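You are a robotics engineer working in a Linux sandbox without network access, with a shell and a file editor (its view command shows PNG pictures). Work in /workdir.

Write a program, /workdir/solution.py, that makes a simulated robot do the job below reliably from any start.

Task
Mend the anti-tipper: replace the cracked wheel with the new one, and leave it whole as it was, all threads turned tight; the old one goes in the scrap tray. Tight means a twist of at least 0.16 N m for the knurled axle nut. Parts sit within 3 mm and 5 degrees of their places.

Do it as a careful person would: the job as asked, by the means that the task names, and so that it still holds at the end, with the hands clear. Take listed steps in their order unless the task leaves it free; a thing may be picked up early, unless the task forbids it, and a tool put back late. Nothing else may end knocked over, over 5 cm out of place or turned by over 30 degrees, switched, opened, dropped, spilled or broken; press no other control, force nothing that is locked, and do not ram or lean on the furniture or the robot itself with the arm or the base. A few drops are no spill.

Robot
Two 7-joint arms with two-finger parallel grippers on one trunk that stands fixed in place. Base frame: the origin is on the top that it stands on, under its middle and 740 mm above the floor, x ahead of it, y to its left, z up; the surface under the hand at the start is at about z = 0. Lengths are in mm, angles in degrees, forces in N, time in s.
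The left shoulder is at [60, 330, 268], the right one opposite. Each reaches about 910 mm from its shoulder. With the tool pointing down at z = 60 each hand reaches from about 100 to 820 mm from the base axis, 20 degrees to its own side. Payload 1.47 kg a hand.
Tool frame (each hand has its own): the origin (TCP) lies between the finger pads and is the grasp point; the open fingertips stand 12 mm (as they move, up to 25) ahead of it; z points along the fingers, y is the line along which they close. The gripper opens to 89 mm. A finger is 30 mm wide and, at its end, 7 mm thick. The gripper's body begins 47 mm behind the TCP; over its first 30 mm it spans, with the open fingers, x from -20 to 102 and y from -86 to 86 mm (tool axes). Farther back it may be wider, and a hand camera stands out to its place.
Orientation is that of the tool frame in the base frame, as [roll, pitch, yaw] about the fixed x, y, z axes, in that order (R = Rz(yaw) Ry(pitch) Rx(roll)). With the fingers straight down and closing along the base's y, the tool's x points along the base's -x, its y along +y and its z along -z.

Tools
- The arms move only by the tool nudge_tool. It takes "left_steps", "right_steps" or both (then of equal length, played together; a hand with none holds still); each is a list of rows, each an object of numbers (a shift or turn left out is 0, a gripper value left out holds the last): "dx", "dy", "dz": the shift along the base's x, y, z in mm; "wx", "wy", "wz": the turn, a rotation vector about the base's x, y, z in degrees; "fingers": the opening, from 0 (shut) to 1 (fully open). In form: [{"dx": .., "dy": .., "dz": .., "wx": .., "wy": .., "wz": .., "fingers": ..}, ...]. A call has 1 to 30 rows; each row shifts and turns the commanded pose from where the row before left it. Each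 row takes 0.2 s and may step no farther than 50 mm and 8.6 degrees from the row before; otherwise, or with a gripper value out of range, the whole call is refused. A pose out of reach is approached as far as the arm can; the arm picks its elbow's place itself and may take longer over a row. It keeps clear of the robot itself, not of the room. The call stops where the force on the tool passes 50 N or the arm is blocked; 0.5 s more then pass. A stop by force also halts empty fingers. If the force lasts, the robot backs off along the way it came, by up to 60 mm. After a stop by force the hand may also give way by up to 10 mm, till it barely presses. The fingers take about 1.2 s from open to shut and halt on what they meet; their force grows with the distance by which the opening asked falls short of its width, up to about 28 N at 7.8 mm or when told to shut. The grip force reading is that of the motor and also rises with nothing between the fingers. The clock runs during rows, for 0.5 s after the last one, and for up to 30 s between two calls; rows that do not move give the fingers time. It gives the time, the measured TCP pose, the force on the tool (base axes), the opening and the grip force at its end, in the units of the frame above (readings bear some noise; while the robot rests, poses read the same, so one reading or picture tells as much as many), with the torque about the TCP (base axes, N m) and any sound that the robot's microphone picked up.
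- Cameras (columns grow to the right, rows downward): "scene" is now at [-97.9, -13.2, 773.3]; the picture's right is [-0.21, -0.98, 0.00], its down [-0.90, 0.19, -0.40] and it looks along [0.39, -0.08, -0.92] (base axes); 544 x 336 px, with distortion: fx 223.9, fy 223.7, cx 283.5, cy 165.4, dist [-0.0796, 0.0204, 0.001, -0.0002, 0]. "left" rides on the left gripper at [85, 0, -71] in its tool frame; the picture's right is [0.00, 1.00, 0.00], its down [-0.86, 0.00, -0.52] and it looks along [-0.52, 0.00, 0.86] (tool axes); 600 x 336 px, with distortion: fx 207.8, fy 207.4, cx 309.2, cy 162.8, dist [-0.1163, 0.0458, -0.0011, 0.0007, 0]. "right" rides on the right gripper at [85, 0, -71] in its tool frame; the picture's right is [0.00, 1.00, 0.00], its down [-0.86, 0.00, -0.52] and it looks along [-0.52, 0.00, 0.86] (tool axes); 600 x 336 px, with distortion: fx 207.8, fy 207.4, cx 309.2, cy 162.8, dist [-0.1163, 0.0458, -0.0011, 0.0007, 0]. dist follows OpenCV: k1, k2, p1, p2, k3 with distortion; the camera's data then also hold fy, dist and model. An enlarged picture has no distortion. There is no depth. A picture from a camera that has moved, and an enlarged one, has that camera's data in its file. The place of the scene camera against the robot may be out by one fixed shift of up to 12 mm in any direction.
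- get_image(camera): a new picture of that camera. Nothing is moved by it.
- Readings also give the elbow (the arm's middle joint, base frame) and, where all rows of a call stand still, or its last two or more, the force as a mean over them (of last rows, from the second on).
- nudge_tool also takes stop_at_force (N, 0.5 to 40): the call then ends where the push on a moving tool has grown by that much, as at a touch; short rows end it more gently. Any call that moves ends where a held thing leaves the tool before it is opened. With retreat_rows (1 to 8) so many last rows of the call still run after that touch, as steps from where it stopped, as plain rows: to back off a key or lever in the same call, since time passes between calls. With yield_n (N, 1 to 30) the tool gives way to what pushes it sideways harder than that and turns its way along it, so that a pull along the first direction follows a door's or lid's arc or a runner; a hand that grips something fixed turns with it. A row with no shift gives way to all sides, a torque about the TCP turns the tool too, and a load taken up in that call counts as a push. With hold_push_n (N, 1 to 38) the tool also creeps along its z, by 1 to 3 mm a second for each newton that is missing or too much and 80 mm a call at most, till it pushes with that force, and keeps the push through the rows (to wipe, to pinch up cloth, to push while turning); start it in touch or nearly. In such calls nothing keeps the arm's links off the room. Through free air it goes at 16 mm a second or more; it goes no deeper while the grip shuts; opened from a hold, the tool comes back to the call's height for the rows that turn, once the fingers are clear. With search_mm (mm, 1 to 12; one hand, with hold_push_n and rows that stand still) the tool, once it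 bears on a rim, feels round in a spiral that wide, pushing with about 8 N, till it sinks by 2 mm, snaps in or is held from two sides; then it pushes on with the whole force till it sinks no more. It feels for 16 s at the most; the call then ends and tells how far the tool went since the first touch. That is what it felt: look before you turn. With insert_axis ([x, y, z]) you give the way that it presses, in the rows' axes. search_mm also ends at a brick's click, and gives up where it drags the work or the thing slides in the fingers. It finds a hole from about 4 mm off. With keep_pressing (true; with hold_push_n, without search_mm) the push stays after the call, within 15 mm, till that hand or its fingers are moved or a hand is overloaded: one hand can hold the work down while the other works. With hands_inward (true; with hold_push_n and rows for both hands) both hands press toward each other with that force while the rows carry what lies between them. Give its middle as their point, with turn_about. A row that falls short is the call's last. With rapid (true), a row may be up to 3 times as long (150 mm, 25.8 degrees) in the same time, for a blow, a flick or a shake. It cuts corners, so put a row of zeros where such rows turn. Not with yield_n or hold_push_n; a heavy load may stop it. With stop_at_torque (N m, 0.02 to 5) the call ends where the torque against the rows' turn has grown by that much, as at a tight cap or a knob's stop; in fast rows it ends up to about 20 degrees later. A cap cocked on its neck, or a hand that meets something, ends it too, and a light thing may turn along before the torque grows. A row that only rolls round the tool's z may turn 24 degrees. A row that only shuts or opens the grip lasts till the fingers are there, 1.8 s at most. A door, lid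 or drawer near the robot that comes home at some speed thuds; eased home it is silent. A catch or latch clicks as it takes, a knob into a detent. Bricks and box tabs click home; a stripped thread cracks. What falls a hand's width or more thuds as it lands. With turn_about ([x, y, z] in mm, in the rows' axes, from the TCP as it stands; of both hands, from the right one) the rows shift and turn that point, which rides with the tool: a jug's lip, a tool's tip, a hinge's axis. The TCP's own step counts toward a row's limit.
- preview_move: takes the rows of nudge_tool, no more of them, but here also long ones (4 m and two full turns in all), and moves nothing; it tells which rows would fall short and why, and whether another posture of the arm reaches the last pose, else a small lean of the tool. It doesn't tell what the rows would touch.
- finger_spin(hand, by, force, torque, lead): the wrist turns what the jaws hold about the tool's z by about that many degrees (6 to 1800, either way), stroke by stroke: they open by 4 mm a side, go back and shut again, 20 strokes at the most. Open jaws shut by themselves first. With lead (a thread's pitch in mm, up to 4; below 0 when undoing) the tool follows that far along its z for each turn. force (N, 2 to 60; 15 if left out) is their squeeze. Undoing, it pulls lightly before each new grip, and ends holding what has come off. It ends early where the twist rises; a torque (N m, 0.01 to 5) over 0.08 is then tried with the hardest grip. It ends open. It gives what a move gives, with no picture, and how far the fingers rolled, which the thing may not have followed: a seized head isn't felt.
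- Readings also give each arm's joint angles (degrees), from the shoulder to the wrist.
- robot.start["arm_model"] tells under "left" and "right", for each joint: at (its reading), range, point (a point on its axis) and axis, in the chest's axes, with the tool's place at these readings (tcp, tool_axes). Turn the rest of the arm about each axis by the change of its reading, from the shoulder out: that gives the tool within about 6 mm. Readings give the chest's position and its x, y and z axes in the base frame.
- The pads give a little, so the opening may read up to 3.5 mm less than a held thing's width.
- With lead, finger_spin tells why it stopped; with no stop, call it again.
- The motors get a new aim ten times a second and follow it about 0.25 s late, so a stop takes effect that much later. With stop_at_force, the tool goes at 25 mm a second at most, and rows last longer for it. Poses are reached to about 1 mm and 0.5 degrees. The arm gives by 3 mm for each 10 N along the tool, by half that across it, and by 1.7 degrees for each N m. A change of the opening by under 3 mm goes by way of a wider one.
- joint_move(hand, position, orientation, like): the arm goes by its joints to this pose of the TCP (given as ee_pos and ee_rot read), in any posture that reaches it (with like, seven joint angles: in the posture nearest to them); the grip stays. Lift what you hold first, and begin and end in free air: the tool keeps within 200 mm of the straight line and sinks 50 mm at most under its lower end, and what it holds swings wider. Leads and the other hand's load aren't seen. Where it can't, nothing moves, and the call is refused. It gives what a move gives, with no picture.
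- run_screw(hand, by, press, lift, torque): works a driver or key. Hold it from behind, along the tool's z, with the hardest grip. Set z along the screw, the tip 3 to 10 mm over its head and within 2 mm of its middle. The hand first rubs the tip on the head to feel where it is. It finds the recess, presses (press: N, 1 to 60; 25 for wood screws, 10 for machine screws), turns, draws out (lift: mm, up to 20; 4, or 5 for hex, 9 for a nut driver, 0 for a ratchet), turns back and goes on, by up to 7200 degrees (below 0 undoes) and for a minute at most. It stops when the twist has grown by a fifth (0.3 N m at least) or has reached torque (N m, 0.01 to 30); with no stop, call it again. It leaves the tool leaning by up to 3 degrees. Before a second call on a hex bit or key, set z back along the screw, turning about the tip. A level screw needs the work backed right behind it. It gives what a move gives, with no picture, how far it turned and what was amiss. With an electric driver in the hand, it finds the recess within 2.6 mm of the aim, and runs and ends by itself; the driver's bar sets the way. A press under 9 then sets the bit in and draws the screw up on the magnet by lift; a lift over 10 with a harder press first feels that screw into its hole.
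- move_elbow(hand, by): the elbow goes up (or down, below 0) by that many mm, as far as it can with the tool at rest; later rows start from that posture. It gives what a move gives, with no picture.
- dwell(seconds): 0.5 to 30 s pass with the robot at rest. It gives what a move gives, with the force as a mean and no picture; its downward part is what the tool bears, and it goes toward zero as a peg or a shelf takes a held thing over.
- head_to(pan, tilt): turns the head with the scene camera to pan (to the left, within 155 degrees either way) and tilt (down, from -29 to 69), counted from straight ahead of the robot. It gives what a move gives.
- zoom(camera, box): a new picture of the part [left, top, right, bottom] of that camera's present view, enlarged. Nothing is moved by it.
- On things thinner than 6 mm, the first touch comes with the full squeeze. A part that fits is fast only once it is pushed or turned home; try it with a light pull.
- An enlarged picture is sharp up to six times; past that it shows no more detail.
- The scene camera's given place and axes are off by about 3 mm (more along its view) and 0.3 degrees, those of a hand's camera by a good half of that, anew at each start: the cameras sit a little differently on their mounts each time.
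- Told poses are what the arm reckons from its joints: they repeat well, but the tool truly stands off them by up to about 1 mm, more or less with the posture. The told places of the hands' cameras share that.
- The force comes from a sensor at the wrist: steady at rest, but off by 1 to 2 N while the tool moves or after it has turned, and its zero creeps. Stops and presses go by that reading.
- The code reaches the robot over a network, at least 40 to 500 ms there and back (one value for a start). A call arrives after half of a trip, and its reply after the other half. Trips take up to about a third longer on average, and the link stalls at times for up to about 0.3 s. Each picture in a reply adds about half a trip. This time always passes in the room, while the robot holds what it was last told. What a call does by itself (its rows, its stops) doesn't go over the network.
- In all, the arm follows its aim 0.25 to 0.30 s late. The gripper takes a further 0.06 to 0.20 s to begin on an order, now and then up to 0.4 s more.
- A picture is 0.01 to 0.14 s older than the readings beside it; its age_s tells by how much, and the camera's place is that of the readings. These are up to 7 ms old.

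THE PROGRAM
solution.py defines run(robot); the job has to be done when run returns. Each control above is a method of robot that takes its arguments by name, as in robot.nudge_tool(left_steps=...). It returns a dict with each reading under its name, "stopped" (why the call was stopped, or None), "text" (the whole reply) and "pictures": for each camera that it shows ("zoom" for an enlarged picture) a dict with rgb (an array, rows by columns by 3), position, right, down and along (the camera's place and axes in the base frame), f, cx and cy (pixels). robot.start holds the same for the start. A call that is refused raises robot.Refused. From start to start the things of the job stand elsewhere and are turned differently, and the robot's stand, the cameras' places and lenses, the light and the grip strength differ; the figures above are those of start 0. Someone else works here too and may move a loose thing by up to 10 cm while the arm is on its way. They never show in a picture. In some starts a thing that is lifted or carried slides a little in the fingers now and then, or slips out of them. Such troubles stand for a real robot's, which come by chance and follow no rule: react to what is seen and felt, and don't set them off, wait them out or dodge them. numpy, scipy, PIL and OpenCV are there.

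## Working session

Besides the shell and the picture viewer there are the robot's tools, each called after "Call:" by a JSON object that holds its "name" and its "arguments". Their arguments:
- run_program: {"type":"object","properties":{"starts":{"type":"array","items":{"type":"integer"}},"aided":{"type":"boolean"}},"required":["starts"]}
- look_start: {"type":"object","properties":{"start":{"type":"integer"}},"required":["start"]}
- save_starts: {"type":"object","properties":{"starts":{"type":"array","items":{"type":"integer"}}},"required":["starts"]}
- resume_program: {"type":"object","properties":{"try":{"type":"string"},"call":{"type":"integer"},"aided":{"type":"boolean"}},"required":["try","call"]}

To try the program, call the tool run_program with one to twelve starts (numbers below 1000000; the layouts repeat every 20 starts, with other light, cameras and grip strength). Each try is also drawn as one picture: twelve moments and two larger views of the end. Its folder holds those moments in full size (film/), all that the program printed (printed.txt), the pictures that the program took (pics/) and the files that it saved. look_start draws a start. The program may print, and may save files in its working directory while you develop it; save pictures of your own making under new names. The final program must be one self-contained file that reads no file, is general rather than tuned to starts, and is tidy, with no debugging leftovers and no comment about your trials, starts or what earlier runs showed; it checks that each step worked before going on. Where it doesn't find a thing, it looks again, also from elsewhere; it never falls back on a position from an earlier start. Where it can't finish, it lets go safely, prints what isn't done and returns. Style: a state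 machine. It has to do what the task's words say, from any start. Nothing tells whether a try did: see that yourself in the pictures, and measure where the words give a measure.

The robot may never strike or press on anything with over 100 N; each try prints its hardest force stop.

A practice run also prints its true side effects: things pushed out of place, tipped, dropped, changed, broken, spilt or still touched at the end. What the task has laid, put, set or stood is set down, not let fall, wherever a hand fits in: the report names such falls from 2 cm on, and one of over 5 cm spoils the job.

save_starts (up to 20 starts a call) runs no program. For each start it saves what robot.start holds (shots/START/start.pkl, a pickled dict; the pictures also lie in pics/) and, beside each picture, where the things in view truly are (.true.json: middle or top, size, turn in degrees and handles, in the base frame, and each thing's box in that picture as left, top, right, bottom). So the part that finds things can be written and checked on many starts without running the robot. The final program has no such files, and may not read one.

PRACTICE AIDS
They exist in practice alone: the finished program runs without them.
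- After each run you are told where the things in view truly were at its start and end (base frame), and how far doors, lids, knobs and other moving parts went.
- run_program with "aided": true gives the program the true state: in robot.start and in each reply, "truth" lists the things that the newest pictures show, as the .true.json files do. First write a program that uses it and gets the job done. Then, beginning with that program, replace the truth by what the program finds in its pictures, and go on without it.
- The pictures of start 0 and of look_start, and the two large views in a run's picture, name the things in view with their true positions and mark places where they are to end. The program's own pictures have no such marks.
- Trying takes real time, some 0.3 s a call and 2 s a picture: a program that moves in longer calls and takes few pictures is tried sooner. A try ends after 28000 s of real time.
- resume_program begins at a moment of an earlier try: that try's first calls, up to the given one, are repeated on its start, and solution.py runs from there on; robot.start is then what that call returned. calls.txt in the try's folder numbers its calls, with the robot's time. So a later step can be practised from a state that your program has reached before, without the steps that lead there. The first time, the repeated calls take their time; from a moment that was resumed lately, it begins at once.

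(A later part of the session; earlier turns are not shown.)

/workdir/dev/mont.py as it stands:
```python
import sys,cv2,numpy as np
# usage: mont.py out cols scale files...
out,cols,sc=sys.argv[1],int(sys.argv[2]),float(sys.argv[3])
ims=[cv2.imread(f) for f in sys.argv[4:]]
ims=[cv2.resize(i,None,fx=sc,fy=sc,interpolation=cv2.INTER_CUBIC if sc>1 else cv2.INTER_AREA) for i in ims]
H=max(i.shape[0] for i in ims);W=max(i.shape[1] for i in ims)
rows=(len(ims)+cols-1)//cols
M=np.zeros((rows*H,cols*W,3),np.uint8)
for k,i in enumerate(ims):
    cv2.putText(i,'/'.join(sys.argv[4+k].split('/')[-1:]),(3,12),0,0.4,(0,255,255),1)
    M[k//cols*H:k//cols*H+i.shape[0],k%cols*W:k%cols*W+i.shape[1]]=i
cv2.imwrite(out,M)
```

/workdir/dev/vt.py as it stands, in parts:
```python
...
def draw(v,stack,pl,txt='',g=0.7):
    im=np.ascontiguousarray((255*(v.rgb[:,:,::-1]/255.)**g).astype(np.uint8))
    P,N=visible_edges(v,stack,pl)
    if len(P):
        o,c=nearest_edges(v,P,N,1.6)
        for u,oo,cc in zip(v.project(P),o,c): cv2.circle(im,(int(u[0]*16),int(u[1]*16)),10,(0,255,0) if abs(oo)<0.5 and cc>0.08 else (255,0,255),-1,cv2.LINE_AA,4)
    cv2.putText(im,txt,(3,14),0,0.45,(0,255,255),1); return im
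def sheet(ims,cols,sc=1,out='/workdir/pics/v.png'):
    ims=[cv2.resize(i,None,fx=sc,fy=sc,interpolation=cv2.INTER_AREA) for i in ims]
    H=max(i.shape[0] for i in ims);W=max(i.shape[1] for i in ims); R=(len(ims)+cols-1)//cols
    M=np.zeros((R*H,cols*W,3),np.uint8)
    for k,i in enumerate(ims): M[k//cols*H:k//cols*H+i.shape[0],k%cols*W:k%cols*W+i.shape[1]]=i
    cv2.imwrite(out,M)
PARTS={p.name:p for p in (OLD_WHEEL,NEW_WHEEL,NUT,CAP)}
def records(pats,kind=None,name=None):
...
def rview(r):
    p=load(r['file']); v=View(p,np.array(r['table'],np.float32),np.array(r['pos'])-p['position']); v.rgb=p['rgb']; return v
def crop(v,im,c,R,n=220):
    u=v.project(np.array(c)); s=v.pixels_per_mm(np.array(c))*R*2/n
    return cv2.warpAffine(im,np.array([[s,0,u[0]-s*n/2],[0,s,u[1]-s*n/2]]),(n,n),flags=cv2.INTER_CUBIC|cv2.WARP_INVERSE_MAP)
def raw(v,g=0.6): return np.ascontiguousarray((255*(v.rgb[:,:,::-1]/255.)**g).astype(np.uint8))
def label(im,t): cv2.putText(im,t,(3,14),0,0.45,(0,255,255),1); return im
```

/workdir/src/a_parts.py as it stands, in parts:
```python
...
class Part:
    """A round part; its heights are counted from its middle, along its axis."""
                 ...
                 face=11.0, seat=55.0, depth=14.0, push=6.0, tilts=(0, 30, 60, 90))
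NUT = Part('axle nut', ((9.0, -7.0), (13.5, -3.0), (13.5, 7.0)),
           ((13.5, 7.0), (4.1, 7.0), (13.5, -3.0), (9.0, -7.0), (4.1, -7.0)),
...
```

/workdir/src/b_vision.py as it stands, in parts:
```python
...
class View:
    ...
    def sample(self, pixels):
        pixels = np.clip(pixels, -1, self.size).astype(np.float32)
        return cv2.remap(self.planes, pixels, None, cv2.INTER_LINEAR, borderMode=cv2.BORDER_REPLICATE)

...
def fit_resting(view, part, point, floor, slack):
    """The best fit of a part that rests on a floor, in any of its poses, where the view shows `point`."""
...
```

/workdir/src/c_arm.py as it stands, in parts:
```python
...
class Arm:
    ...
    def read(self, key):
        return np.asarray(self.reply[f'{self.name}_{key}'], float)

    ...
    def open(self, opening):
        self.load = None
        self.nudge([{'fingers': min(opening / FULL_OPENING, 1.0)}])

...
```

```bash
cd /workdir; cat src/d_job.py
```

```text
# ---------------------------------------------------------------------------- the job

GOOD_MATCH = 0.65
ATTEMPTS = 8
WORK_CENTRE, WORK_REACH = np.array([200.0, 20.0, 0.0]), np.array([230.0, 340.0, 0.0])


class State(Enum):
    SURVEY = 'find the work'
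    CAP_OFF = 'take off the cap'
    NUT_OFF = 'take off the nut'
    SCRAP = 'lay the cracked wheel in the scrap tray'
    WHEEL_ON = 'put on the new wheel'
    NUT_ON = 'put on the nut'
    TIGHTEN = 'tighten the nut'
    CAP_ON = 'put on the cap'
    CHECK = 'check the finished work'
    DONE = 'nothing'


class Job:
    def __init__(self, robot):
        self.robot = robot
        self.arms = [Arm(robot, 'left'), Arm(robot, 'right')]
        self.scene = Camera(robot, 'scene')
        self.axle = self.tray = self.room = None
        self.mounted = [OLD_WHEEL, NUT, CAP]
        self.scrapped = False   # whether the cracked wheel has been laid down in the tray
        self.last_seen = {NEW_WHEEL: WORK_CENTRE}
        self.doubtful = None    # a part that may or may not be on the axle
        self.decoys = []        # (part, place) of things that only look like a part
        self.failed = []        # poses that have not worked out

    # ------------------------------------------------------------------ looking

    def survey(self):
        """Move the hands out of the scene camera's way and map the table."""
        for arm in self.arms:
            arm.go_home()
        view = self.scene.close_up(self.scene.wide(), WORK_CENTRE, WORK_REACH)
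        self.tray = spot_tray(view, WORK_CENTRE, 360) or self.tray
        lying = {}
        for part in self.last_seen:
            if part not in self.mounted and not self.holder(part):
                lying.update({part: Place(place, UP) for place in self.candidates(view, part, WORK_CENTRE, 420)[:1]})
        if self.axle is not None:
            self.room = Room(view, self.axle, self.tray, lying)
        return view

    def views(self):
        """Views of the table, for as long as more are asked for: from the head, then from each hand."""
        yield self.survey()
        for y in (360, 120, -60):
            for arm in self.arms:
                self.park_others(arm)
                arm.go(*arm.ways_over(np.r_[320, arm.side * y, 320, 0, 0, 0])[0])
                yield arm.look()

    def candidates(self, view, part, centre, half):
        """Where the part may be lying, the likeliest first."""
        known = self.last_seen[part]
        found = [(score - np.linalg.norm(place[:2] - known[:2]) / 1000, place)
                 for score, place in spot(view, part, centre, half, part.half)
                 if not any(other is part and np.linalg.norm(place - decoy) < 15 for other, decoy in self.decoys)]
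        return [place for _, place in sorted(found, key=lambda pair: -pair[0])]

    def see_lying(self, arm, part, centre):
        """The exact place of the part if it lies near `centre`, or None."""
        wide = arm.look()
        for guess in self.candidates(wide, part, centre, 120)[:2]:
            view = arm.camera.close_up(wide, guess, 1.3 * part.radius + 6)
            place = fit_resting(view, part, guess, self.room.floor(guess), (8, 8, 0.5, 5, 5, 20))
            if place.match > GOOD_MATCH:
                self.last_seen[part], self.room.lying[part] = place.centre, place
                return place
        return None

    def see_on_axle(self, arm, part):
        """The part's exact place on the axle, at whatever height, or None."""
        view = arm.look(at_height(arm.axle, part.seat + 5), part.radius + 6)
        places = [fit(view, [part], Place(at_height(arm.axle, z), UP), (0.4, 0.4, 8, 2, 2, 0.1))
                  for z in np.arange(part.seat, STUD_TOP + part.half, 10)]
        places = [place for place in places if place.match > GOOD_MATCH and place.centre[2] > part.seat - 4
                  and np.linalg.norm(place.centre[:2] - arm.axle) < 3]
        return max(places, key=lambda place: place.match, default=None)

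    def see_held(self, arm):
        """The exact place of the part in the fingers, or None; a part that has slid gets its hold set right."""
        part, pose = arm.load.part, arm.pose
        guess = Place(to_base(pose, arm.load.centre), UP)
        place = fit(arm.look(guess.centre, part.radius + 8), [part], guess, (5, 0.5, 3, 2, 10, 2),
                    orientation(pose).as_matrix())
        if place.match < GOOD_MATCH:
            return None
        if place.tilt > 4 or np.linalg.norm(place.centre - guess.centre) > 4:
            arm.load = Hold.of(part, place, pose)
        return place

    def calibrate(self, arm):
        """Look at the axle from two opposite sides; that tells both its place and the camera's error."""
        sightings = []
        for side in (-90, 90):
            options = [(3 * abs(turn), np.r_[self.axle, TRAVEL_Z, 0, 0, side + turn]) for turn in range(-30, 31, 15)]
            self.travel(options, CAP, [arm])
            wide = arm.look()
            rough = spot(wide, OLD_WHEEL, self.axle, 40, OLD_WHEEL.seat)
            if not rough:
                raise Setback('the axle is not where it was seen')
            view = arm.camera.close_up(wide, rough[0][1] + 10 * UP, 36)
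            place = fit(view, self.mounted, Place(rough[0][1], UP), (8, 8, 4, 0.3, 0.3, 0.1))
            if place.match < GOOD_MATCH:
                raise Setback('the wheel, nut and cap do not show clearly')
            sightings.append((place.centre, arm.camera.carrier))
        terms = np.vstack([np.hstack([np.eye(3)[:, :2], carrier]) for _, carrier in sightings])
        values = np.concatenate([centre - OLD_WHEEL.seat * UP for centre, _ in sightings])
        answer = np.linalg.lstsq(terms, values, rcond=None)[0]
        arm.axle, arm.camera.error = answer[:2], arm.camera.error + answer[2:]

    # ------------------------------------------------------------------ planning

    def holder(self, part):
        return next((arm for arm in self.arms if arm.load and arm.load.part is part), None)

    def park_others(self, arm):
        for other in self.arms:
            if other is not arm:
                other.go_home()

    def crowding(self, pose, part):
        """The cost of what stands near the hand in this pose."""
        clear = self.room.clearance(to_base(pose, hand_points(part)), pose)
        return np.sum(np.clip(10 - clear, 0, 20) ** 2) / 100 + 20 * (clear.min() < 2)

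    def route(self, arm, goal, part):
        """A way over the pose from which the hand can get down to it, or None."""
        def brushes(way):
            poses = [pose for a, b in zip(way, way[1:]) for pose in poses_between(a, b, 40, 20) if pose[2] < HIGH_Z]
            return any(self.crowding(pose, part) > 20 for pose in poses)
        return next((way for way in sorted(arm.ways_over(goal), key=brushes) if arm.reaches([*way, goal])), None)

    def plan(self, options, part, arms):
        """Of the (cost, pose) options and the arms, the best pair that is in reach; and the way there."""
        ranked = []
        for cost, pose in options:
            if to_base(pose, hand_points(part))[:, 2].min() < 0.5:
                continue
            cost += self.crowding(pose, part)
            cost += 50 * sum(np.abs(pose[:3] - other[:3]).max() < 15 and abs(near_angle(pose[5] - other[5], 0)) < 25
                             and abs(pose[4] - other[4]) < 8 for other in self.failed)
            for arm in arms:
                goal = arm.wound(pose)
                if goal is not None:
                    effort = abs(goal[5] - arm.aim[5]) / 100 + 2 * (goal[1] * arm.side < 0) + 3 * arm.is_home
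                    ranked.append((cost + effort, arm, goal))
        for _, arm, goal in sorted(ranked, key=lambda entry: entry[0])[:400]:
            self.park_others(arm)
            way = self.route(arm, goal, part)
            if way:
                return arm, goal, way
        raise Setback(f'no hand can reach the place for the {part.name}')

    def travel(self, options, part, arms):
        """Bring the best arm over the best of the poses; returns both."""
        arm, goal, way = self.plan(options, part, arms)
        self.failed.append(goal)
        arm.go(*way)
        self.failed.pop()
        return arm, goal

    def over_axle(self, hold, arms):
        """Bring one of the arms over the axle, headed so that it can work there with this hold."""
        seat = at_height(self.axle, hold.part.seat)
        arm, goal = self.travel([(0, hold.pose(seat, hold.lean, heading)) for heading in HEADINGS], hold.part, arms)
        arm.go(shifted(arm.aim, at_height(arm.axle - self.axle, 0)))
        return arm

    def tray_spots(self):
        along = turn_2d(self.tray.yaw)[:, 0]
        return [(abs(shift) / 18, at_height(self.tray.centre + shift * along, TRAY_FLOOR)) for shift in (0, 18, -18)]

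    # ------------------------------------------------------------------ handling

    def get_down(self, arm, goal):
        try:
            arm.ease_to(goal)
        except Setback:
            self.failed.append(goal)
            raise

    def close_in(self, arm, part):
        """From over the axle, bring the open fingers round the part there."""
        arm.open(part.opening)
        place = self.see_on_axle(arm, part)
        if place is None:
            self.doubtful = part
            raise Setback(f'the {part.name} does not show on the axle')
        self.get_down(arm, np.r_[arm.axle, place.centre[2] + part.depth, 0, 0, arm.aim[5]])
        return place

    def reach_for(self, part, spots):
        """Bring over the axle the arm that can best take the part from there to one of the spots."""
        hold = Hold.square(part)
        return self.over_axle(hold, [self.plan(hold.settings(spots), part, self.arms)[0]])

    def lift_off(self, arm, part):
        arm.grip(Hold.square(part))
        self.doubtful = part
        arm.go(with_z(arm.aim, STUD_TOP + part.half + part.depth + 8), step=4, stop_at_force=20)
        self.mounted.remove(part)
        self.last_seen[part] = arm.pose[:3]
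        arm.rise()

    def find_lying(self, part):
        """Look for a loose part till a hand's camera sees it closely; returns that arm and the part's place."""
        tried = []
        for view in self.views():
            for centre in self.candidates(view, part, WORK_CENTRE, 420)[:2]:
                if all(np.linalg.norm(centre - other) > 20 for other in tried):
                    tried.append(centre)
                    arm, goal = self.travel(grasps(part, Place(centre, UP)), part, self.arms)
                    arm.open(part.opening)
                    place = self.see_lying(arm, part, centre)
                    if place:
                        return arm, place
                    self.failed.append(goal)
        raise Setback(f'the {part.name} does not show anywhere')

    def pick_up(self, part):
        """Take the part from where it lies, following it if it is moved."""
        arm, place = self.find_lying(part)
        for _ in range(4):
            arm, goal = self.travel(grasps(part, place), part, self.arms)
            arm.open(part.opening)
            planned = place
            for gap in (2 * part.stand(place.tilt) + 10, 0):
                place = self.see_lying(arm, part, place.centre)
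                if place is None:
                    raise Setback(f'the {part.name} is no longer where it was seen')
                shift = place.centre - planned.centre
                if (np.linalg.norm(shift) > 8 or angle_between(place.axis, planned.axis) > 12
                        or not arm.reaches([shifted(goal, shift)])):
                    break
                self.get_down(arm, shifted(goal, shift + gap * UP))
            else:
                self.failed.append(goal)
                arm.grip(Hold.of(part, place, arm.aim))
                self.failed.pop()
                self.doubtful = part
                arm.rise()
                return arm
        raise Setback(f'the {part.name} keeps moving')

    def set_down(self, arm, goal):
        """Lower the load till it bears at about this pose, and let go."""
        part = arm.load.part
        self.last_seen[part] = goal[:3]
        self.get_down(arm, with_z(goal, goal[2] + 14))
        if arm.move(with_z(goal, goal[2] - 10), step=2, stop_at_force=3):
            self.failed.append(goal)
            raise Setback(f'nothing bears the {part.name}')
        arm.open(part.opening)
        self.doubtful = None
        arm.rise()

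    def set_aside(self, arm):
        """Set the load down on a bare part of the table, as near to upright as the hand can turn it."""
        part = arm.load.part
        _, goal = self.travel(arm.load.settings(self.room.free_spots()), part, [arm])
        below = to_base(goal, arm.load.centre)
        if arm.look().kinds(square_grid(below, part.radius + 8, 2.0), 0)['table'].mean() < 0.5:
            self.failed.append(goal)
            raise Setback(f'the place for the {part.name} is not bare')
        self.set_down(arm, goal)

    def fetch(self, part):
        """Bring the part over the axle, upright and firmly held; returns the arm and the part's place."""
        for _ in range(6):
            arm = self.holder(part)
            if arm:
                self.survey()
            else:
                arm = self.pick_up(part)
            if -45 <= arm.load.lean <= 35 and arm.load.overhang(arm.load.lean) < part.half:
                self.over_axle(arm.load, [arm])
                place = self.see_held(arm)
                if place and place.tilt < 4 and -4 < part.half - arm.load.overhang(arm.load.lean) < part.half + 4:
                    return arm, place
            self.set_aside(arm)
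        raise Setback(f'the {part.name} does not sit square in the fingers')

    def put_on(self, part, height):
        """Set the part on the axle with its middle at `height`, and look that it is there."""
        if part in self.mounted:
            arm = self.over_axle(Hold.square(part), self.arms)
            below = self.close_in(arm, part).centre[2] - arm.aim[2]
            arm.grip(Hold.square(part))
        else:
            arm, place = self.fetch(part)
            below = place.centre[2] - arm.pose[2]
            mouth = place.centre - part.half * place.axis
            arm.go(np.r_[arm.pose[:2] + arm.axle - mouth[:2], arm.aim[2:]])
        self.doubtful = part
        arm.move(with_z(arm.aim, height - below), step=3, stop_at_force=3)
        for _ in range(3):
            arm.nudge([{'dz': 0.0}] * 10, hold_push_n=part.push, search_mm=4, insert_axis=[0, 0, -1])
            arm.aim = arm.pose
            if arm.pose[2] + below < height + 2.5:
                break
        else:
            raise Setback(f'the {part.name} does not go down on the axle')
        arm.open(part.opening)
        if abs(arm.aim[4]) > 15:
            self.over_axle(Hold.square(part), [arm])
        place = self.see_on_axle(arm, part)
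        if place is None or place.centre[2] > height + 1.3 or place.tilt > 5:
            raise Setback(f'the {part.name} does not sit in its place')
        if part not in self.mounted:
            self.mounted.append(part)
        self.doubtful = None

    def lift_clear(self, arm):
        """Raise the hand to travel height; it lets go only of a load that is stuck."""
        if arm.load and not arm.move(with_z(arm.aim, max(arm.aim[2], TRAVEL_Z)), step=4, stop_at_force=20):
            arm.open(arm.load.part.opening)
        arm.rise()

    def recover(self):
        """After a setback: free the hands, and find out whether the part in doubt is on the axle."""
        for arm in self.arms:
            self.lift_clear(arm)
        part = self.doubtful
        if part:
            there = not self.holder(part) and self.see_on_axle(self.over_axle(Hold.square(part), self.arms), part)
            self.mounted = [other for other in self.mounted if other is not part] + [part] * bool(there)
            self.last_seen.setdefault(part, at_height(self.axle, 0))

    # ------------------------------------------------------------------ the states

    def find_work(self):
        self.robot.head_to(pan=0, tilt=67)
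        for view in self.views():
            found = spot(view, OLD_WHEEL, WORK_CENTRE, 400, OLD_WHEEL.seat)
            if found:
                break
        else:
            raise Setback('the cracked wheel does not show')
        self.axle = found[0][1][:2]
        view = self.survey()
        self.decoys = [(part, place) for part in (CAP, NUT)
                       for _, place in spot(view, part, WORK_CENTRE, 420, part.half)
                       if np.linalg.norm(place[:2] - self.axle) > 80]
        for arm in self.arms:
            self.calibrate(arm)
        exact = np.mean([arm.axle for arm in self.arms], 0)
        for _, place in spot(view, OLD_WHEEL, exact, 30, OLD_WHEEL.seat)[:1]:
            self.scene.error[:2] += place[:2] - exact
            self.decoys = [(part, decoy - at_height(place[:2] - exact, 0)) for part, decoy in self.decoys]
        self.axle = exact
        return State.CAP_OFF

    def take_off_cap(self):
        self.survey()
        if CAP in self.mounted:
            arm = self.reach_for(CAP, self.room.free_spots())
            self.close_in(arm, CAP)
            self.lift_off(arm, CAP)
        if self.holder(CAP):
            self.set_aside(self.holder(CAP))
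        return State.NUT_OFF

    def take_off_nut(self):
        self.survey()
        if NUT in self.mounted:
            arm = self.reach_for(NUT, self.room.free_spots())
            for _ in range(8):
                self.close_in(arm, NUT)
                if 'come off' in arm.spin(-720, force=60):
                    break
            else:
                raise Setback('the nut does not come off')
            self.lift_off(arm, NUT)
        if self.holder(NUT):
            self.set_aside(self.holder(NUT))
        return State.SCRAP

    def scrap_wheel(self):
        self.tray = next(filter(None, (spot_tray(view, WORK_CENTRE, 360) for view in self.views())), None)
        if self.tray is None:
            raise Setback('the scrap tray does not show')
        self.room.tray = self.tray
        if self.scrapped and self.wheel_in_tray():
            return State.CHECK if CAP in self.mounted else State.WHEEL_ON
        if OLD_WHEEL in self.mounted:
            arm = self.reach_for(OLD_WHEEL, self.tray_spots())
            self.close_in(arm, OLD_WHEEL)
            self.lift_off(arm, OLD_WHEEL)
        self.scrapped = self.wheel_in_tray()
        arm = self.holder(OLD_WHEEL) or self.pick_up(OLD_WHEEL)
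        for _ in range(4):
            _, goal = self.travel(arm.load.settings(self.tray_spots()), OLD_WHEEL, [arm])
            planned = self.tray
            self.tray = self.room.tray = spot_tray(arm.look(), planned.centre, 120) or planned
            shift = at_height(self.tray.centre - planned.centre, 0)
            if (np.linalg.norm(shift) < 6 and abs(near_angle(2 * (self.tray.yaw - planned.yaw), 0)) < 20
                    and arm.reaches([shifted(goal, shift)])):
                self.set_down(arm, shifted(goal, shift))
                self.scrapped = True
                return State.SCRAP
        raise Setback('the scrap tray keeps moving')

    def wheel_in_tray(self):
        place = self.room.lying.get(OLD_WHEEL)
        return place is not None and self.tray.beyond(place.centre) < 6 - OLD_WHEEL.radius

    def put_on_wheel(self):
        self.put_on(NEW_WHEEL, NEW_WHEEL.seat)
        return State.NUT_ON

    def put_on_nut(self):
        self.put_on(NUT, NUT.seat + THREAD_LENGTH)
        return State.TIGHTEN

    def tighten_nut(self):
        if NUT not in self.mounted:
            return State.NUT_ON
        hold = Hold.square(NUT)
        arm = self.over_axle(hold, [min(self.arms, key=lambda arm: np.linalg.norm(arm.aim[:2] - self.axle))])
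        for _ in range(8):
            self.close_in(arm, NUT)
            if 'twist' in arm.spin(720, force=30, torque=0.25):
                break
        if self.close_in(arm, NUT).centre[2] > NUT.seat + 1.3:
            arm.spin(-360, force=60)
            raise Setback('the nut does not run down its thread')
        self.over_axle(hold, [arm])
        self.close_in(arm, NUT)
        idle = arm.twist()
        arm.grip(hold)
        peak = idle
        for _ in range(10):
            arm.move(arm.aim - [0, 0, 0, 0, 0, 4])
            peak = max(peak, arm.twist())
        arm.open(NUT.opening)
        twist = peak - max(idle, arm.twist())
        if twist < TIGHT + 0.03:
            raise Setback(f'the nut took only {twist:.2f} N m')
        print(f'The nut is tight: {twist:.2f} N m.')
        return State.CAP_ON

    def put_on_cap(self):
        self.put_on(CAP, CAP.seat)
        return State.CHECK

    def check(self):
        self.survey()
        if not self.wheel_in_tray():
            return State.SCRAP
        arm = self.over_axle(Hold.square(CAP), self.arms)
        seat = at_height(arm.axle, NEW_WHEEL.seat)
        place = fit(arm.look(seat + 10 * UP, 36), [NEW_WHEEL, NUT, CAP], Place(seat, UP), (1, 1, 3, 2, 2, 0.1))
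        arm.go_home()
        if place.match < GOOD_MATCH or np.linalg.norm(place.centre - seat) > 3 or place.tilt > 5:
            raise Setback('the wheel, nut and cap do not show in their places')
        return State.DONE

    def run(self):
        steps = {State.SURVEY: self.find_work, State.CAP_OFF: self.take_off_cap, State.NUT_OFF: self.take_off_nut,
                 State.SCRAP: self.scrap_wheel, State.WHEEL_ON: self.put_on_wheel, State.NUT_ON: self.put_on_nut,
                 State.TIGHTEN: self.tighten_nut, State.CAP_ON: self.put_on_cap, State.CHECK: self.check}
        visits = dict.fromkeys(steps, 0)
        state, upset = State.SURVEY, False
        while state is not State.DONE and visits[state] < ATTEMPTS:
            visits[state] += 1
            try:
                if upset:
                    self.recover()
                    self.doubtful = None
                state, upset = steps[state](), False
            except (Setback, self.robot.Refused) as trouble:
                print(f'While trying to {state.value}: {trouble}.')
                upset = True
        if state is State.DONE:
            print('The anti-tipper is mended.')
        else:
            self.give_up(list(steps)[list(steps).index(state):])

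    def give_up(self, left_over):
        """Set down what the hands hold, move them clear, and tell what is left to do."""
        for arm in self.arms * 3:
            try:
                self.lift_clear(arm)
                if arm.load:
                    self.set_aside(arm)
                arm.go_home()
            except (Setback, self.robot.Refused) as trouble:
                print(f'While moving clear: {trouble}.')
        print('Not done:', '; '.join(state.value for state in left_over))


def run(robot):
    Job(robot).run()
```

```bash
cd /workdir; cat src/z_dev.py dev/p2.py dev/vt.py dev/mk.sh dev/lg.sh; cat /tmp/tune.py; ls runs | tail -30
```

```text
# ---- development only: logging against the truth
import json as _json, traceback as _tb, pickle as _pk
_LOG=open('log.txt','w',buffering=1); _REC=[]
_NAMES={'cracked wheel':'cracked wheel','new wheel':'new wheel','axle nut':'knurled axle nut','axle cap':'axle cap'}
np.set_printoptions(precision=1,suppress=True,linewidth=200)
_STD=('ee_pos','ee_rot','ft_force','wrist_torque','opening','gripper_force','joint angles','elbow')
class _Proxy:
    def __init__(s,r): s._r=r; s.n=0; s.t=0; s.truth={}; s.start=r.start; s.Refused=r.Refused; s.pv=0; s.pic=-1; s.job=None; s.quiet=0
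    def __getattr__(s,name):
        f=getattr(s._r,name)
        def call(**k):
            s.n+=1
            r=f(**k)
            if name=='preview_move': s.pv+=1; return r
            s.t=r.get('time',s.t)
            if name in('get_image','zoom'):
                s.pic+=1; s.truth={}
                for t in r.get('truth',[]):
                    if 'centre' in t: s.truth[t['name']]=t
            else:
                ex=[l.replace('the force on the tool changed by as much as was asked; the commanded pose now lies on the row','TOUCH@@').split('@@')[0].replace('approached as far as the arm can: ','')[:170] for l in r['text'].split('\n') if l and not l.startswith(('left_','right_','chest','head','time','left joints allow','right joints allow','stops so far'))]
                h=k.get('hand') or ('left' if 'left_steps' in k else 'right')
                if ex or name!='nudge_tool': log(name,h,{a:b for a,b in k.items() if 'steps' not in a and a not in('hand','insert_axis','position','orientation','like')},r[h+'_ee_pos'],r[h+'_ee_rot'],'op',r[h+'_opening'],ex)
            return r
        return call
def log(*a): print('%4d %6.1f'%(_P.n,_P.t),*a,file=_LOG)
def _true(part): return _P.truth.get(_NAMES[part.name])
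def _show(tag,part,p):
    t=_true(part)
    if p is None: log('  ',tag,part.name,'NONE',t and (t['centre'],t['tilt']))
    else: log('  ',tag,part.name,p.centre,'tilt %.1f b %.0f m %.2f'%(p.tilt,p.bearing,p.match),*(('ERR',p.centre-t['centre'],'true tilt',t['tilt']) if t else ()))
def _rec(kind,view,stack,p,**k):
    _REC.append(dict(kind=kind,pic=_P.pic,stack=[q.name for q in stack],pos=view.position.tolist(),table=[float(x) for x in _P.table],centre=p.centre.tolist(),axis=p.axis.tolist(),match=p.match,true=_true(stack[0]),**k))
_fit=fit
def fit(view,stack,guess,slack,frame=np.eye(3)):
    p=_fit(view,stack,guess,slack,frame)
    if not _P.quiet: _rec('fit',view,stack,p,guess=guess.centre.tolist(),gaxis=guess.axis.tolist(),slack=list(slack),frame=frame.tolist())
    if len(stack)>1: _show('stack',stack[0],p)
    return p
_fr=fit_resting
def fit_resting(view,part,point,floor,slack):
    _P.quiet=1; p=_fr(view,part,point,floor,slack); _P.quiet=0
    _rec('rest',view,[part],p,point=point.tolist(),floor=floor); _show('rest',part,p); return p
_Vi=View.__init__
def _vi(s,p,table,shift): _P.table=table; _Vi(s,p,table,shift)
View.__init__=_vi
def _wrap(name,after=None,cls=Job):
    f=getattr(cls,name)
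    def g(s,*a,**k):
        if not after: log('>',name,*[getattr(x,'name',x) for x in a])
        r=f(s,*a,**k)
        if after: after(s,r,*a)
        return r
    setattr(cls,name,g)
def _pl(s,r,options,part,*a):
    log('   plan',part.name,r[0].name,r[1],'via' if len(r[2])>3 else '','previews',_P.pv,'clear %.0f'%s.room.clearance(to_base(r[1],hand_points(part)),r[1]).min()); _P.pv=0
def _sv(s,r):
    t=_P.truth.get('scrap tray')
    log('   survey tray',s.tray and (s.tray.centre,s.tray.yaw),t and (t['centre'][:2],t['yaw']),*([(p.name[:8],pl.centre[:2].round().tolist(),_true(p) and (round(np.linalg.norm(pl.centre[:2]-_true(p)['centre'][:2])),_true(p)['tilt'])) for p,pl in s.room.lying.items()] if s.room else []))
    if s.room:
        for p in s.last_seen:
            if p not in s.room.lying and p not in s.mounted and not s.holder(p): log('   NOT SEEN',p.name,_true(p))
_wrap('plan',_pl); _wrap('survey',_sv); _wrap('calibrate',lambda s,r,arm: log('   calibrated',arm.name,arm.axle,arm.camera.error))
_wrap('see_on_axle',lambda s,r,arm,part:_show('on axle',part,r)); _wrap('see_held',lambda s,r,arm:_show('held',arm.load.part,r))
_wrap('grip',lambda s,r,hold: log('   grip',s.name,hold.part.name,hold.centre,hold.lean,'op',s.read('opening'),'q',s.read('joint angles').round(),'elbow',s.read('elbow').round()),Arm)
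for _n in 'find_work take_off_cap take_off_nut scrap_wheel put_on_wheel put_on_nut tighten_nut put_on_cap check recover pick_up set_aside'.split(): _wrap(_n)
def _si(s,*a): Exception.__init__(s,*a); log('SETBACK',*a)
Setback.__init__=_si
_st=spot_tray
def spot_tray(view,centre,half):
    r=_st(view,centre,half); t=_P.truth.get('scrap tray')
    if half<200: log('   tray',r,t and (t['centre'],t['yaw']))
    return r
def main(job): job.run()
def run(robot):
    global _P
    _P=_Proxy(robot)
    try: main(Job(_P))
    except Exception as e: log(_tb.format_exc()); print('CRASH',repr(e))
    finally: _json.dump(_REC,open('fits.json','w'))

def attempt(job,f,*a):
    for i in range(4):
        try:
            if i: job.recover(); job.doubtful=None
            return f(*a)
        except Setback: pass
    log('GAVE UP')
def topple(job,part,z=40):
    arm,_=job.fetch(part)
    h=arm.load
    _,goal=job.travel([(c,h.pose(s+z*UP,h.lean-65,hd)) for c,s in job.room.free_spots() for hd in HEADINGS],part,[arm])
    job.get_down(arm,goal); arm.open(part.opening); arm.rise(); job.last_seen[part]=goal[:3]; job.doubtful=None
    log('TOPPLED')
def invert(job,part):
    f=job.see_lying
    def g(*a):
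        p=f(*a)
        if p and 45<p.tilt<135: p.axis=-p.axis
        return p
    job.see_lying=g
    try: job.set_aside(job.holder(part) or job.pick_up(part))
    finally: job.see_lying=f
    log('INVERTED')
def drop_over(job,part,off):
    arm,_=job.fetch(part)
    arm.go(shifted(arm.aim,[off,0,0])); job.robot.dwell(seconds=0.5); arm.open(part.opening); job.robot.dwell(seconds=2)
    arm.look(at_height(job.axle,70),60); log('DROPPED OVER',off,_true(part))
    job.doubtful=part; job.recover(); job.doubtful=None
def main(job):
    job.find_work()
    for part,off in ((CAP,job.take_off_cap),(NUT,job.take_off_nut)):
        attempt(job,off)
        attempt(job,topple,job,part)
        attempt(job,topple,job,part)
        attempt(job,invert,job,part)
        attempt(job,job.fetch,part)
        attempt(job,off)
import sys,glob,json,time
sys.path.insert(0,'/workdir/dev')
from rect import load
exec(open('/workdir/src/a_parts.py').read()+open('/workdir/src/b_vision.py').read())
np.set_printoptions(precision=2,suppress=True,linewidth=200)
def prev_wide(f):
    d=f.rsplit('/',1)[0]; L=sorted(glob.glob(d+'/*.png')); i=L.index(f)
    while 'zoom' in L[i]: i-=1
    return L[i]
def mk(f,shift=np.zeros(3)):
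    p=load(f); t=table_colour(load(prev_wide(f))); v=View(p,t,shift); v.rgb=p['rgb']; return v
def draw(v,stack,pl,txt='',g=0.7):
    im=np.ascontiguousarray((255*(v.rgb[:,:,::-1]/255.)**g).astype(np.uint8))
    P,N=visible_edges(v,stack,pl)
    if len(P):
        o,c=nearest_edges(v,P,N,1.6)
        for u,oo,cc in zip(v.project(P),o,c): cv2.circle(im,(int(u[0]*16),int(u[1]*16)),10,(0,255,0) if abs(oo)<0.5 and cc>0.08 else (255,0,255),-1,cv2.LINE_AA,4)
    cv2.putText(im,txt,(3,14),0,0.45,(0,255,255),1); return im
def sheet(ims,cols,sc=1,out='/workdir/pics/v.png'):
    ims=[cv2.resize(i,None,fx=sc,fy=sc,interpolation=cv2.INTER_AREA) for i in ims]
    H=max(i.shape[0] for i in ims);W=max(i.shape[1] for i in ims); R=(len(ims)+cols-1)//cols
    M=np.zeros((R*H,cols*W,3),np.uint8)
    for k,i in enumerate(ims): M[k//cols*H:k//cols*H+i.shape[0],k%cols*W:k%cols*W+i.shape[1]]=i
    cv2.imwrite(out,M)
PARTS={p.name:p for p in (OLD_WHEEL,NEW_WHEEL,NUT,CAP)}
def records(pats,kind=None,name=None):
    out=[]
    for pat in pats.split():
      for d in sorted(glob.glob('/workdir/runs/'+pat)):
        try: R=json.load(open(d+'/fits.json'))
        except Exception: continue
        F=[f for f in sorted(glob.glob(d+'/pics/*.png'),key=lambda f:int(f.rsplit('/',1)[1].split('_')[0])) if '/000_' not in f]
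        for r in R:
            if 'kind' in r and (kind is None or r['kind']==kind) and (name is None or r['stack']==[name]): r['file']=F[r['pic']]; out.append(r)
    return out
def rview(r):
    p=load(r['file']); v=View(p,np.array(r['table'],np.float32),np.array(r['pos'])-p['position']); v.rgb=p['rgb']; return v
def crop(v,im,c,R,n=220):
    u=v.project(np.array(c)); s=v.pixels_per_mm(np.array(c))*R*2/n
    return cv2.warpAffine(im,np.array([[s,0,u[0]-s*n/2],[0,s,u[1]-s*n/2]]),(n,n),flags=cv2.INTER_CUBIC|cv2.WARP_INVERSE_MAP)
def raw(v,g=0.6): return np.ascontiguousarray((255*(v.rgb[:,:,::-1]/255.)**g).astype(np.uint8))
def label(im,t): cv2.putText(im,t,(3,14),0,0.45,(0,255,255),1); return im
cd /workdir; cat src/a_parts.py src/b_vision.py src/c_arm.py src/d_job.py > final.py
if [ "$1" = final ]; then cp final.py solution.py; else cat final.py src/z_dev.py $1 > solution.py; fi
python3 -c "import ast;ast.parse(open('/workdir/solution.py').read())"; wc -l final.py
# usage: lg.sh rundir from to [width]  (compact log)
awk -v a=${2:-0} -v b=${3:-99999} '$1>=a && $1<=b' $1/log.txt | grep -v "\[.stops so far\|calibrated\|stack \|finger_spin\|heard: pop\|survey tray\|'stop_at_force': 3}.*TOUCH" | sed -E 's/ +/ /g; s/\[ /[/g; s/\. / /g; s/ \]/]/g; s/axle //; s/nudge_tool //; s/previews/pv/' | cut -c1-${4:-170}
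exec(open('/workdir/dev/vt.py').read())
from dataclasses import replace
from scipy.optimize import minimize
import random; random.seed(1)
which=sys.argv[1]
def raw_view(r):
    p=load(r['file']); return View(p,np.array(r['table'],np.float32),np.zeros(3)), np.array(r['pos'])-p['position']
if which=='cap':
    name='axle cap'; x0=[8.8,7.7,6.9,4.8,4.1,-6.0]
    mkp=lambda x: replace(CAP,outline=((x[0],-x[1]),(x[0],x[3]),(x[2],x[1])),rims=((x[0],-x[1]),(x[4],x[5])))
elif which=='nut':
    name='axle nut'; x0=[13.5,7.0,9.0,-3.0,4.1,7.0]
    mkp=lambda x: replace(NUT,outline=((x[2],-x[1]),(x[0],x[3]),(x[0],x[1])),rims=((x[0],x[1]),(x[4],x[5]),(x[0],x[3]),(x[2],-x[1]),(x[4],-x[5])))
R=[r for r in records('027*','rest',name) if r['true'] and np.linalg.norm(np.array(r['centre'])-r['true']['centre'])<6]
G={}
for r in R: G.setdefault((r['file'].split('/')[3],round(r['true']['tilt']/90)),[]).append(r)
S=[]
for k,L in G.items():
    for r in random.sample(L,min(4,len(L))):
        ax=np.array(r['axis']); t=r['true']['tilt']
        if t<20: ax=UP
        elif t>160: ax=-UP
        elif abs(ax[2])>0.5: continue
        v,sh=raw_view(r); S.append((v,np.array(r['true']['centre'])-sh*[1,1,0],ax,round(t/90)*90))
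print(len(S))
def ev(x,verbose=False):
    P=mkp(x); c=[]
    for v,cen,ax,t in S:
        pl=fit(v,[P],Place(at_height(cen,P.stand(t)),ax),(8,8,0.7,3,3,10))
        o,ct=nearest_edges(v,*visible_edges(v,[P],pl),1.2)
        c.append(np.mean(np.where(ct>0.08,np.minimum(np.abs(o),0.7),0.7)))
        if verbose: print(t,'%.2f'%pl.match,end='; ')
    return np.mean(c)
t=time.time(); print(ev(x0,True),time.time()-t)
r=minimize(ev,x0,method='Nelder-Mead',options=dict(maxfev=220,initial_simplex=np.vstack([x0,x0+np.eye(6)*0.35])))
print(r.x,r.fun); ev(r.x,True)
013_start6
013_start7
013_start8
013_start9
014_start0
015_start0
016_start0
017_start0
018_start9
019_start9
020_start9
021_start9
022_start0
022_start15
022_start4
022_start9
023_start0
023_start15
023_start4
023_start9
024_start15
025_start15
026_start10
026_start17
026_start2
026_start4
027_start10
027_start17
027_start2
027_start4
```

```bash
cd /workdir; cat > /tmp/a.py <<'E'
exec(open('/workdir/dev/vt.py').read())
import random; random.seed(2)
ims=[]
for name in ('axle cap','axle nut'):
  R=[r for r in records('027* 026*','rest',name) if r['true'] and np.linalg.norm(np.array(r['centre'])-r['true']['centre'])<8]
  G={}
  for r in R: G.setdefault(round(r['true']['tilt']/90),[]).append(r)
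  print(name,{k:len(v) for k,v in G.items()}, R[0]['true'])
  for k in (0,1,2):
    for r in random.sample(G.get(k,[]),min(len(G.get(k,[])),4 if k!=1 else 7)):
        v=rview(r); ims.append(label(crop(v,raw(v),r['centre'],PARTS[name].radius*1.6),'%d z%.1f'%(r['true']['tilt'],r['true']['centre'][2])))
sheet(ims,6)
E
python3 /tmp/a.py
```

```text
axle cap {0: 18, 1: 64, 2: 9} {'name': 'axle cap', 'centre': [205.0, -21.0, 8.0], 'size': [18.0, 18.0, 16.0], 'yaw': -15.0, 'tilt': 0, 'foot_top_z': [0.0, 16.0]}
axle nut {0: 12, 1: 10, 2: 11} {'name': 'knurled axle nut', 'centre': [196.0, 42.0, 7.0], 'size': [27.0, 27.0, 14.0], 'yaw': -15.0, 'tilt': 0, 'foot_top_z': [0.0, 14.0]}
```

View /workdir/pics/v.png

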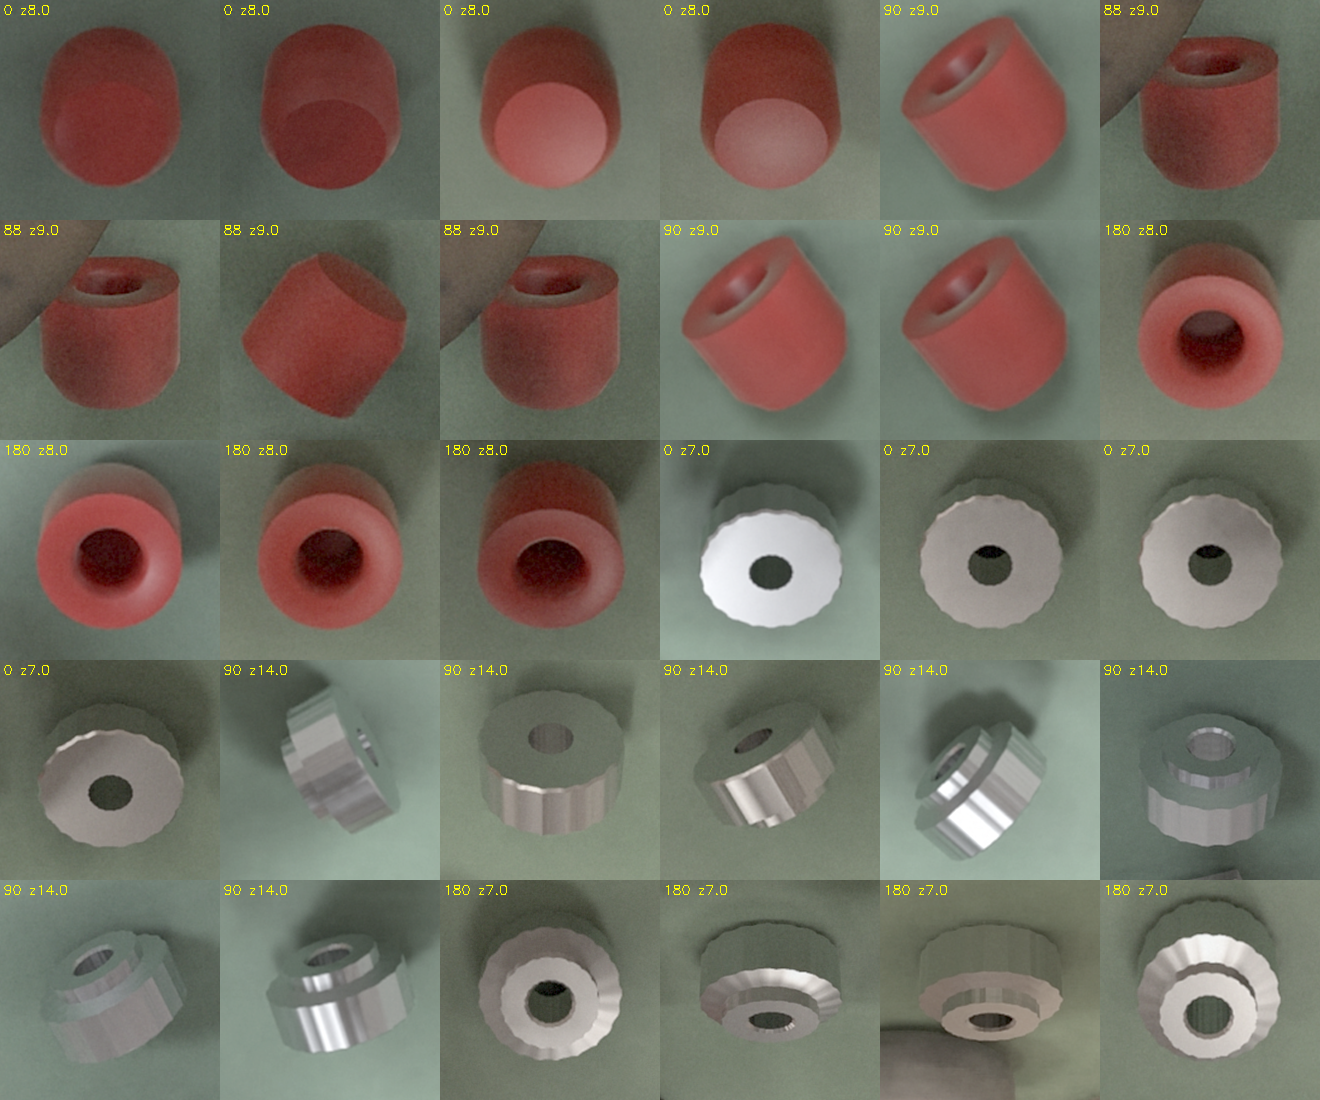

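```bash
cd /workdir; python3 - <<'E'
import re
s=open('src/a_parts.py').read()
old=s[s.index("NUT = Part("):s.index("STUD_TOP")]
new='''NUT = Part('axle nut', ((9.3, -7.0), (13.5, -2.9), (13.5, 7.0)),
           ((13.5, 7.0), (4.15, 6.8), (13.5, -2.9), (9.3, -7.0), (4.15, -6.6)),
           ((5, 12, 'grey'), (16, 20, 'table')),
           face=7.0, seat=74.0, depth=20.0, push=6.0, tilts=(0, 90, 180))
CAP = Part('axle cap', ((9.0, -7.5), (9.0, 4.3), (7.1, 7.5)), ((7.1, 7.5), (9.0, -7.5), (4.0, -5.7)),
           ((0, 8, 'red'), (15, 20, 'not red')),
           face=0.0, seat=89.4, depth=20.0, push=14.0, tilts=(0, 90, 180))

'''
open('src/a_parts.py','w').write(s.replace(old,new))
E
cat > /tmp/cls.py <<'E'
exec(open('/workdir/dev/vt.py').read())
import random; random.seed(2)
from dataclasses import replace
name=sys.argv[1]; pats=sys.argv[2] if len(sys.argv)>2 else '027* 026*'
R=[r for r in records(pats,'rest',name) if r['true'] and np.linalg.norm(np.array(r['point'])[:2]-r['true']['centre'][:2])<25]
G={}
for r in R: G.setdefault((r['file'].split('/')[3],tuple(r['true']['centre']),r['true']['tilt']),[]).append(r)
ims=[]; t0=time.time(); n=0
for k,L in G.items():
    for r in random.sample(L,min(3,len(L))):
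        v=rview(r); P=PARTS[name]; n+=1
        p=fit_resting(v,P,np.array(r['point']),r['floor'],(8,8,0.5,5,5,20))
        e=p.centre-r['true']['centre']
        bad=abs(p.tilt-r['true']['tilt'])>20 or np.linalg.norm(e)>3
        print('%s%d>%d m%.2f s%d'%('**' if bad else '',r['true']['tilt'],p.tilt,p.match,p.support),end='; ')
        if bad or p.match<0.7: ims.append(label(crop(v,draw(v,[P],p),p.centre,P.radius*1.7),'%d>%d m%.2f'%(r['true']['tilt'],p.tilt,p.match)))
print((time.time()-t0)/n)
if ims: sheet(ims[:24],6,out='/workdir/pics/v_%s.png'%name[-3:])
E
python3 /tmp/cls.py 'axle cap' & python3 /tmp/cls.py 'axle nut' > /tmp/o2; wait; cat /tmp/o2
```

```text
0>0 m0.82 s75; 0>0 m0.75 s55; 0>0 m0.83 s76; 90>88 m0.80 s77; 90>88 m0.75 s65; 90>88 m0.80 s77; 180>180 m0.96 s117; 180>180 m0.97 s119; 180>180 m0.97 s118; 0>0 m0.89 s87; 0>0 m0.96 s105; 0>0 m0.93 s100; 0>0 m0.73 s50; 0>0 m0.80 s68; 0>0 m0.80 s68; 180>180 m0.94 s111; 180>180 m0.98 s122; 180>180 m0.98 s120; 0>0 m0.79 s64; 0>0 m0.90 s91; 0>0 m0.95 s102; 88>84 m0.83 s86; **88>180 m0.83 s82; 88>90 m0.93 s85; **88>0 m0.86 s80; **88>91 m0.74 s60; 88>90 m0.96 s76; 0>0 m0.96 s105; 0>0 m0.89 s87; 0>0 m0.94 s101; 0>0 m0.86 s81; 0>0 m0.94 s101; 0>0 m0.94 s101; 90>85 m0.70 s51; 90>92 m0.99 s80; 90>91 m0.91 s68; 180>180 m0.95 s114; 180>180 m0.94 s112; 180>180 m0.96 s116; 0.46129452876555616
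0>0 m0.90 s128; 0>0 m0.89 s125; 0>0 m0.93 s138; 90>89 m0.76 s111; 90>89 m0.75 s108; 90>90 m0.72 s92; 0>0 m0.88 s123; 0>0 m0.89 s127; 0>0 m0.88 s124; 180>180 m0.87 s157; 180>180 m0.77 s119; **180>180 m0.82 s135; **90>90 m0.43 s-14; 90>89 m0.72 s71; 90>89 m0.51 s3; 0>0 m0.92 s135; 0>0 m0.85 s114; 0>0 m0.87 s120; 0>0 m0.90 s130; 0>0 m0.92 s136; 0>0 m0.91 s134; 180>180 m0.85 s151; 180>180 m0.87 s156; 180>180 m0.87 s163; 180>180 m0.78 s120; 180>180 m0.77 s117; 180>180 m0.86 s155; 90>90 m0.78 s94; 90>90 m0.94 s142; 90>90 m0.87 s126; 0.6695486625035604
```

```bash
cd /workdir; python3 dev/mont.py pics/v.png 1 1 pics/v_cap.png pics/v_nut.png
```

```text
(no output)
```

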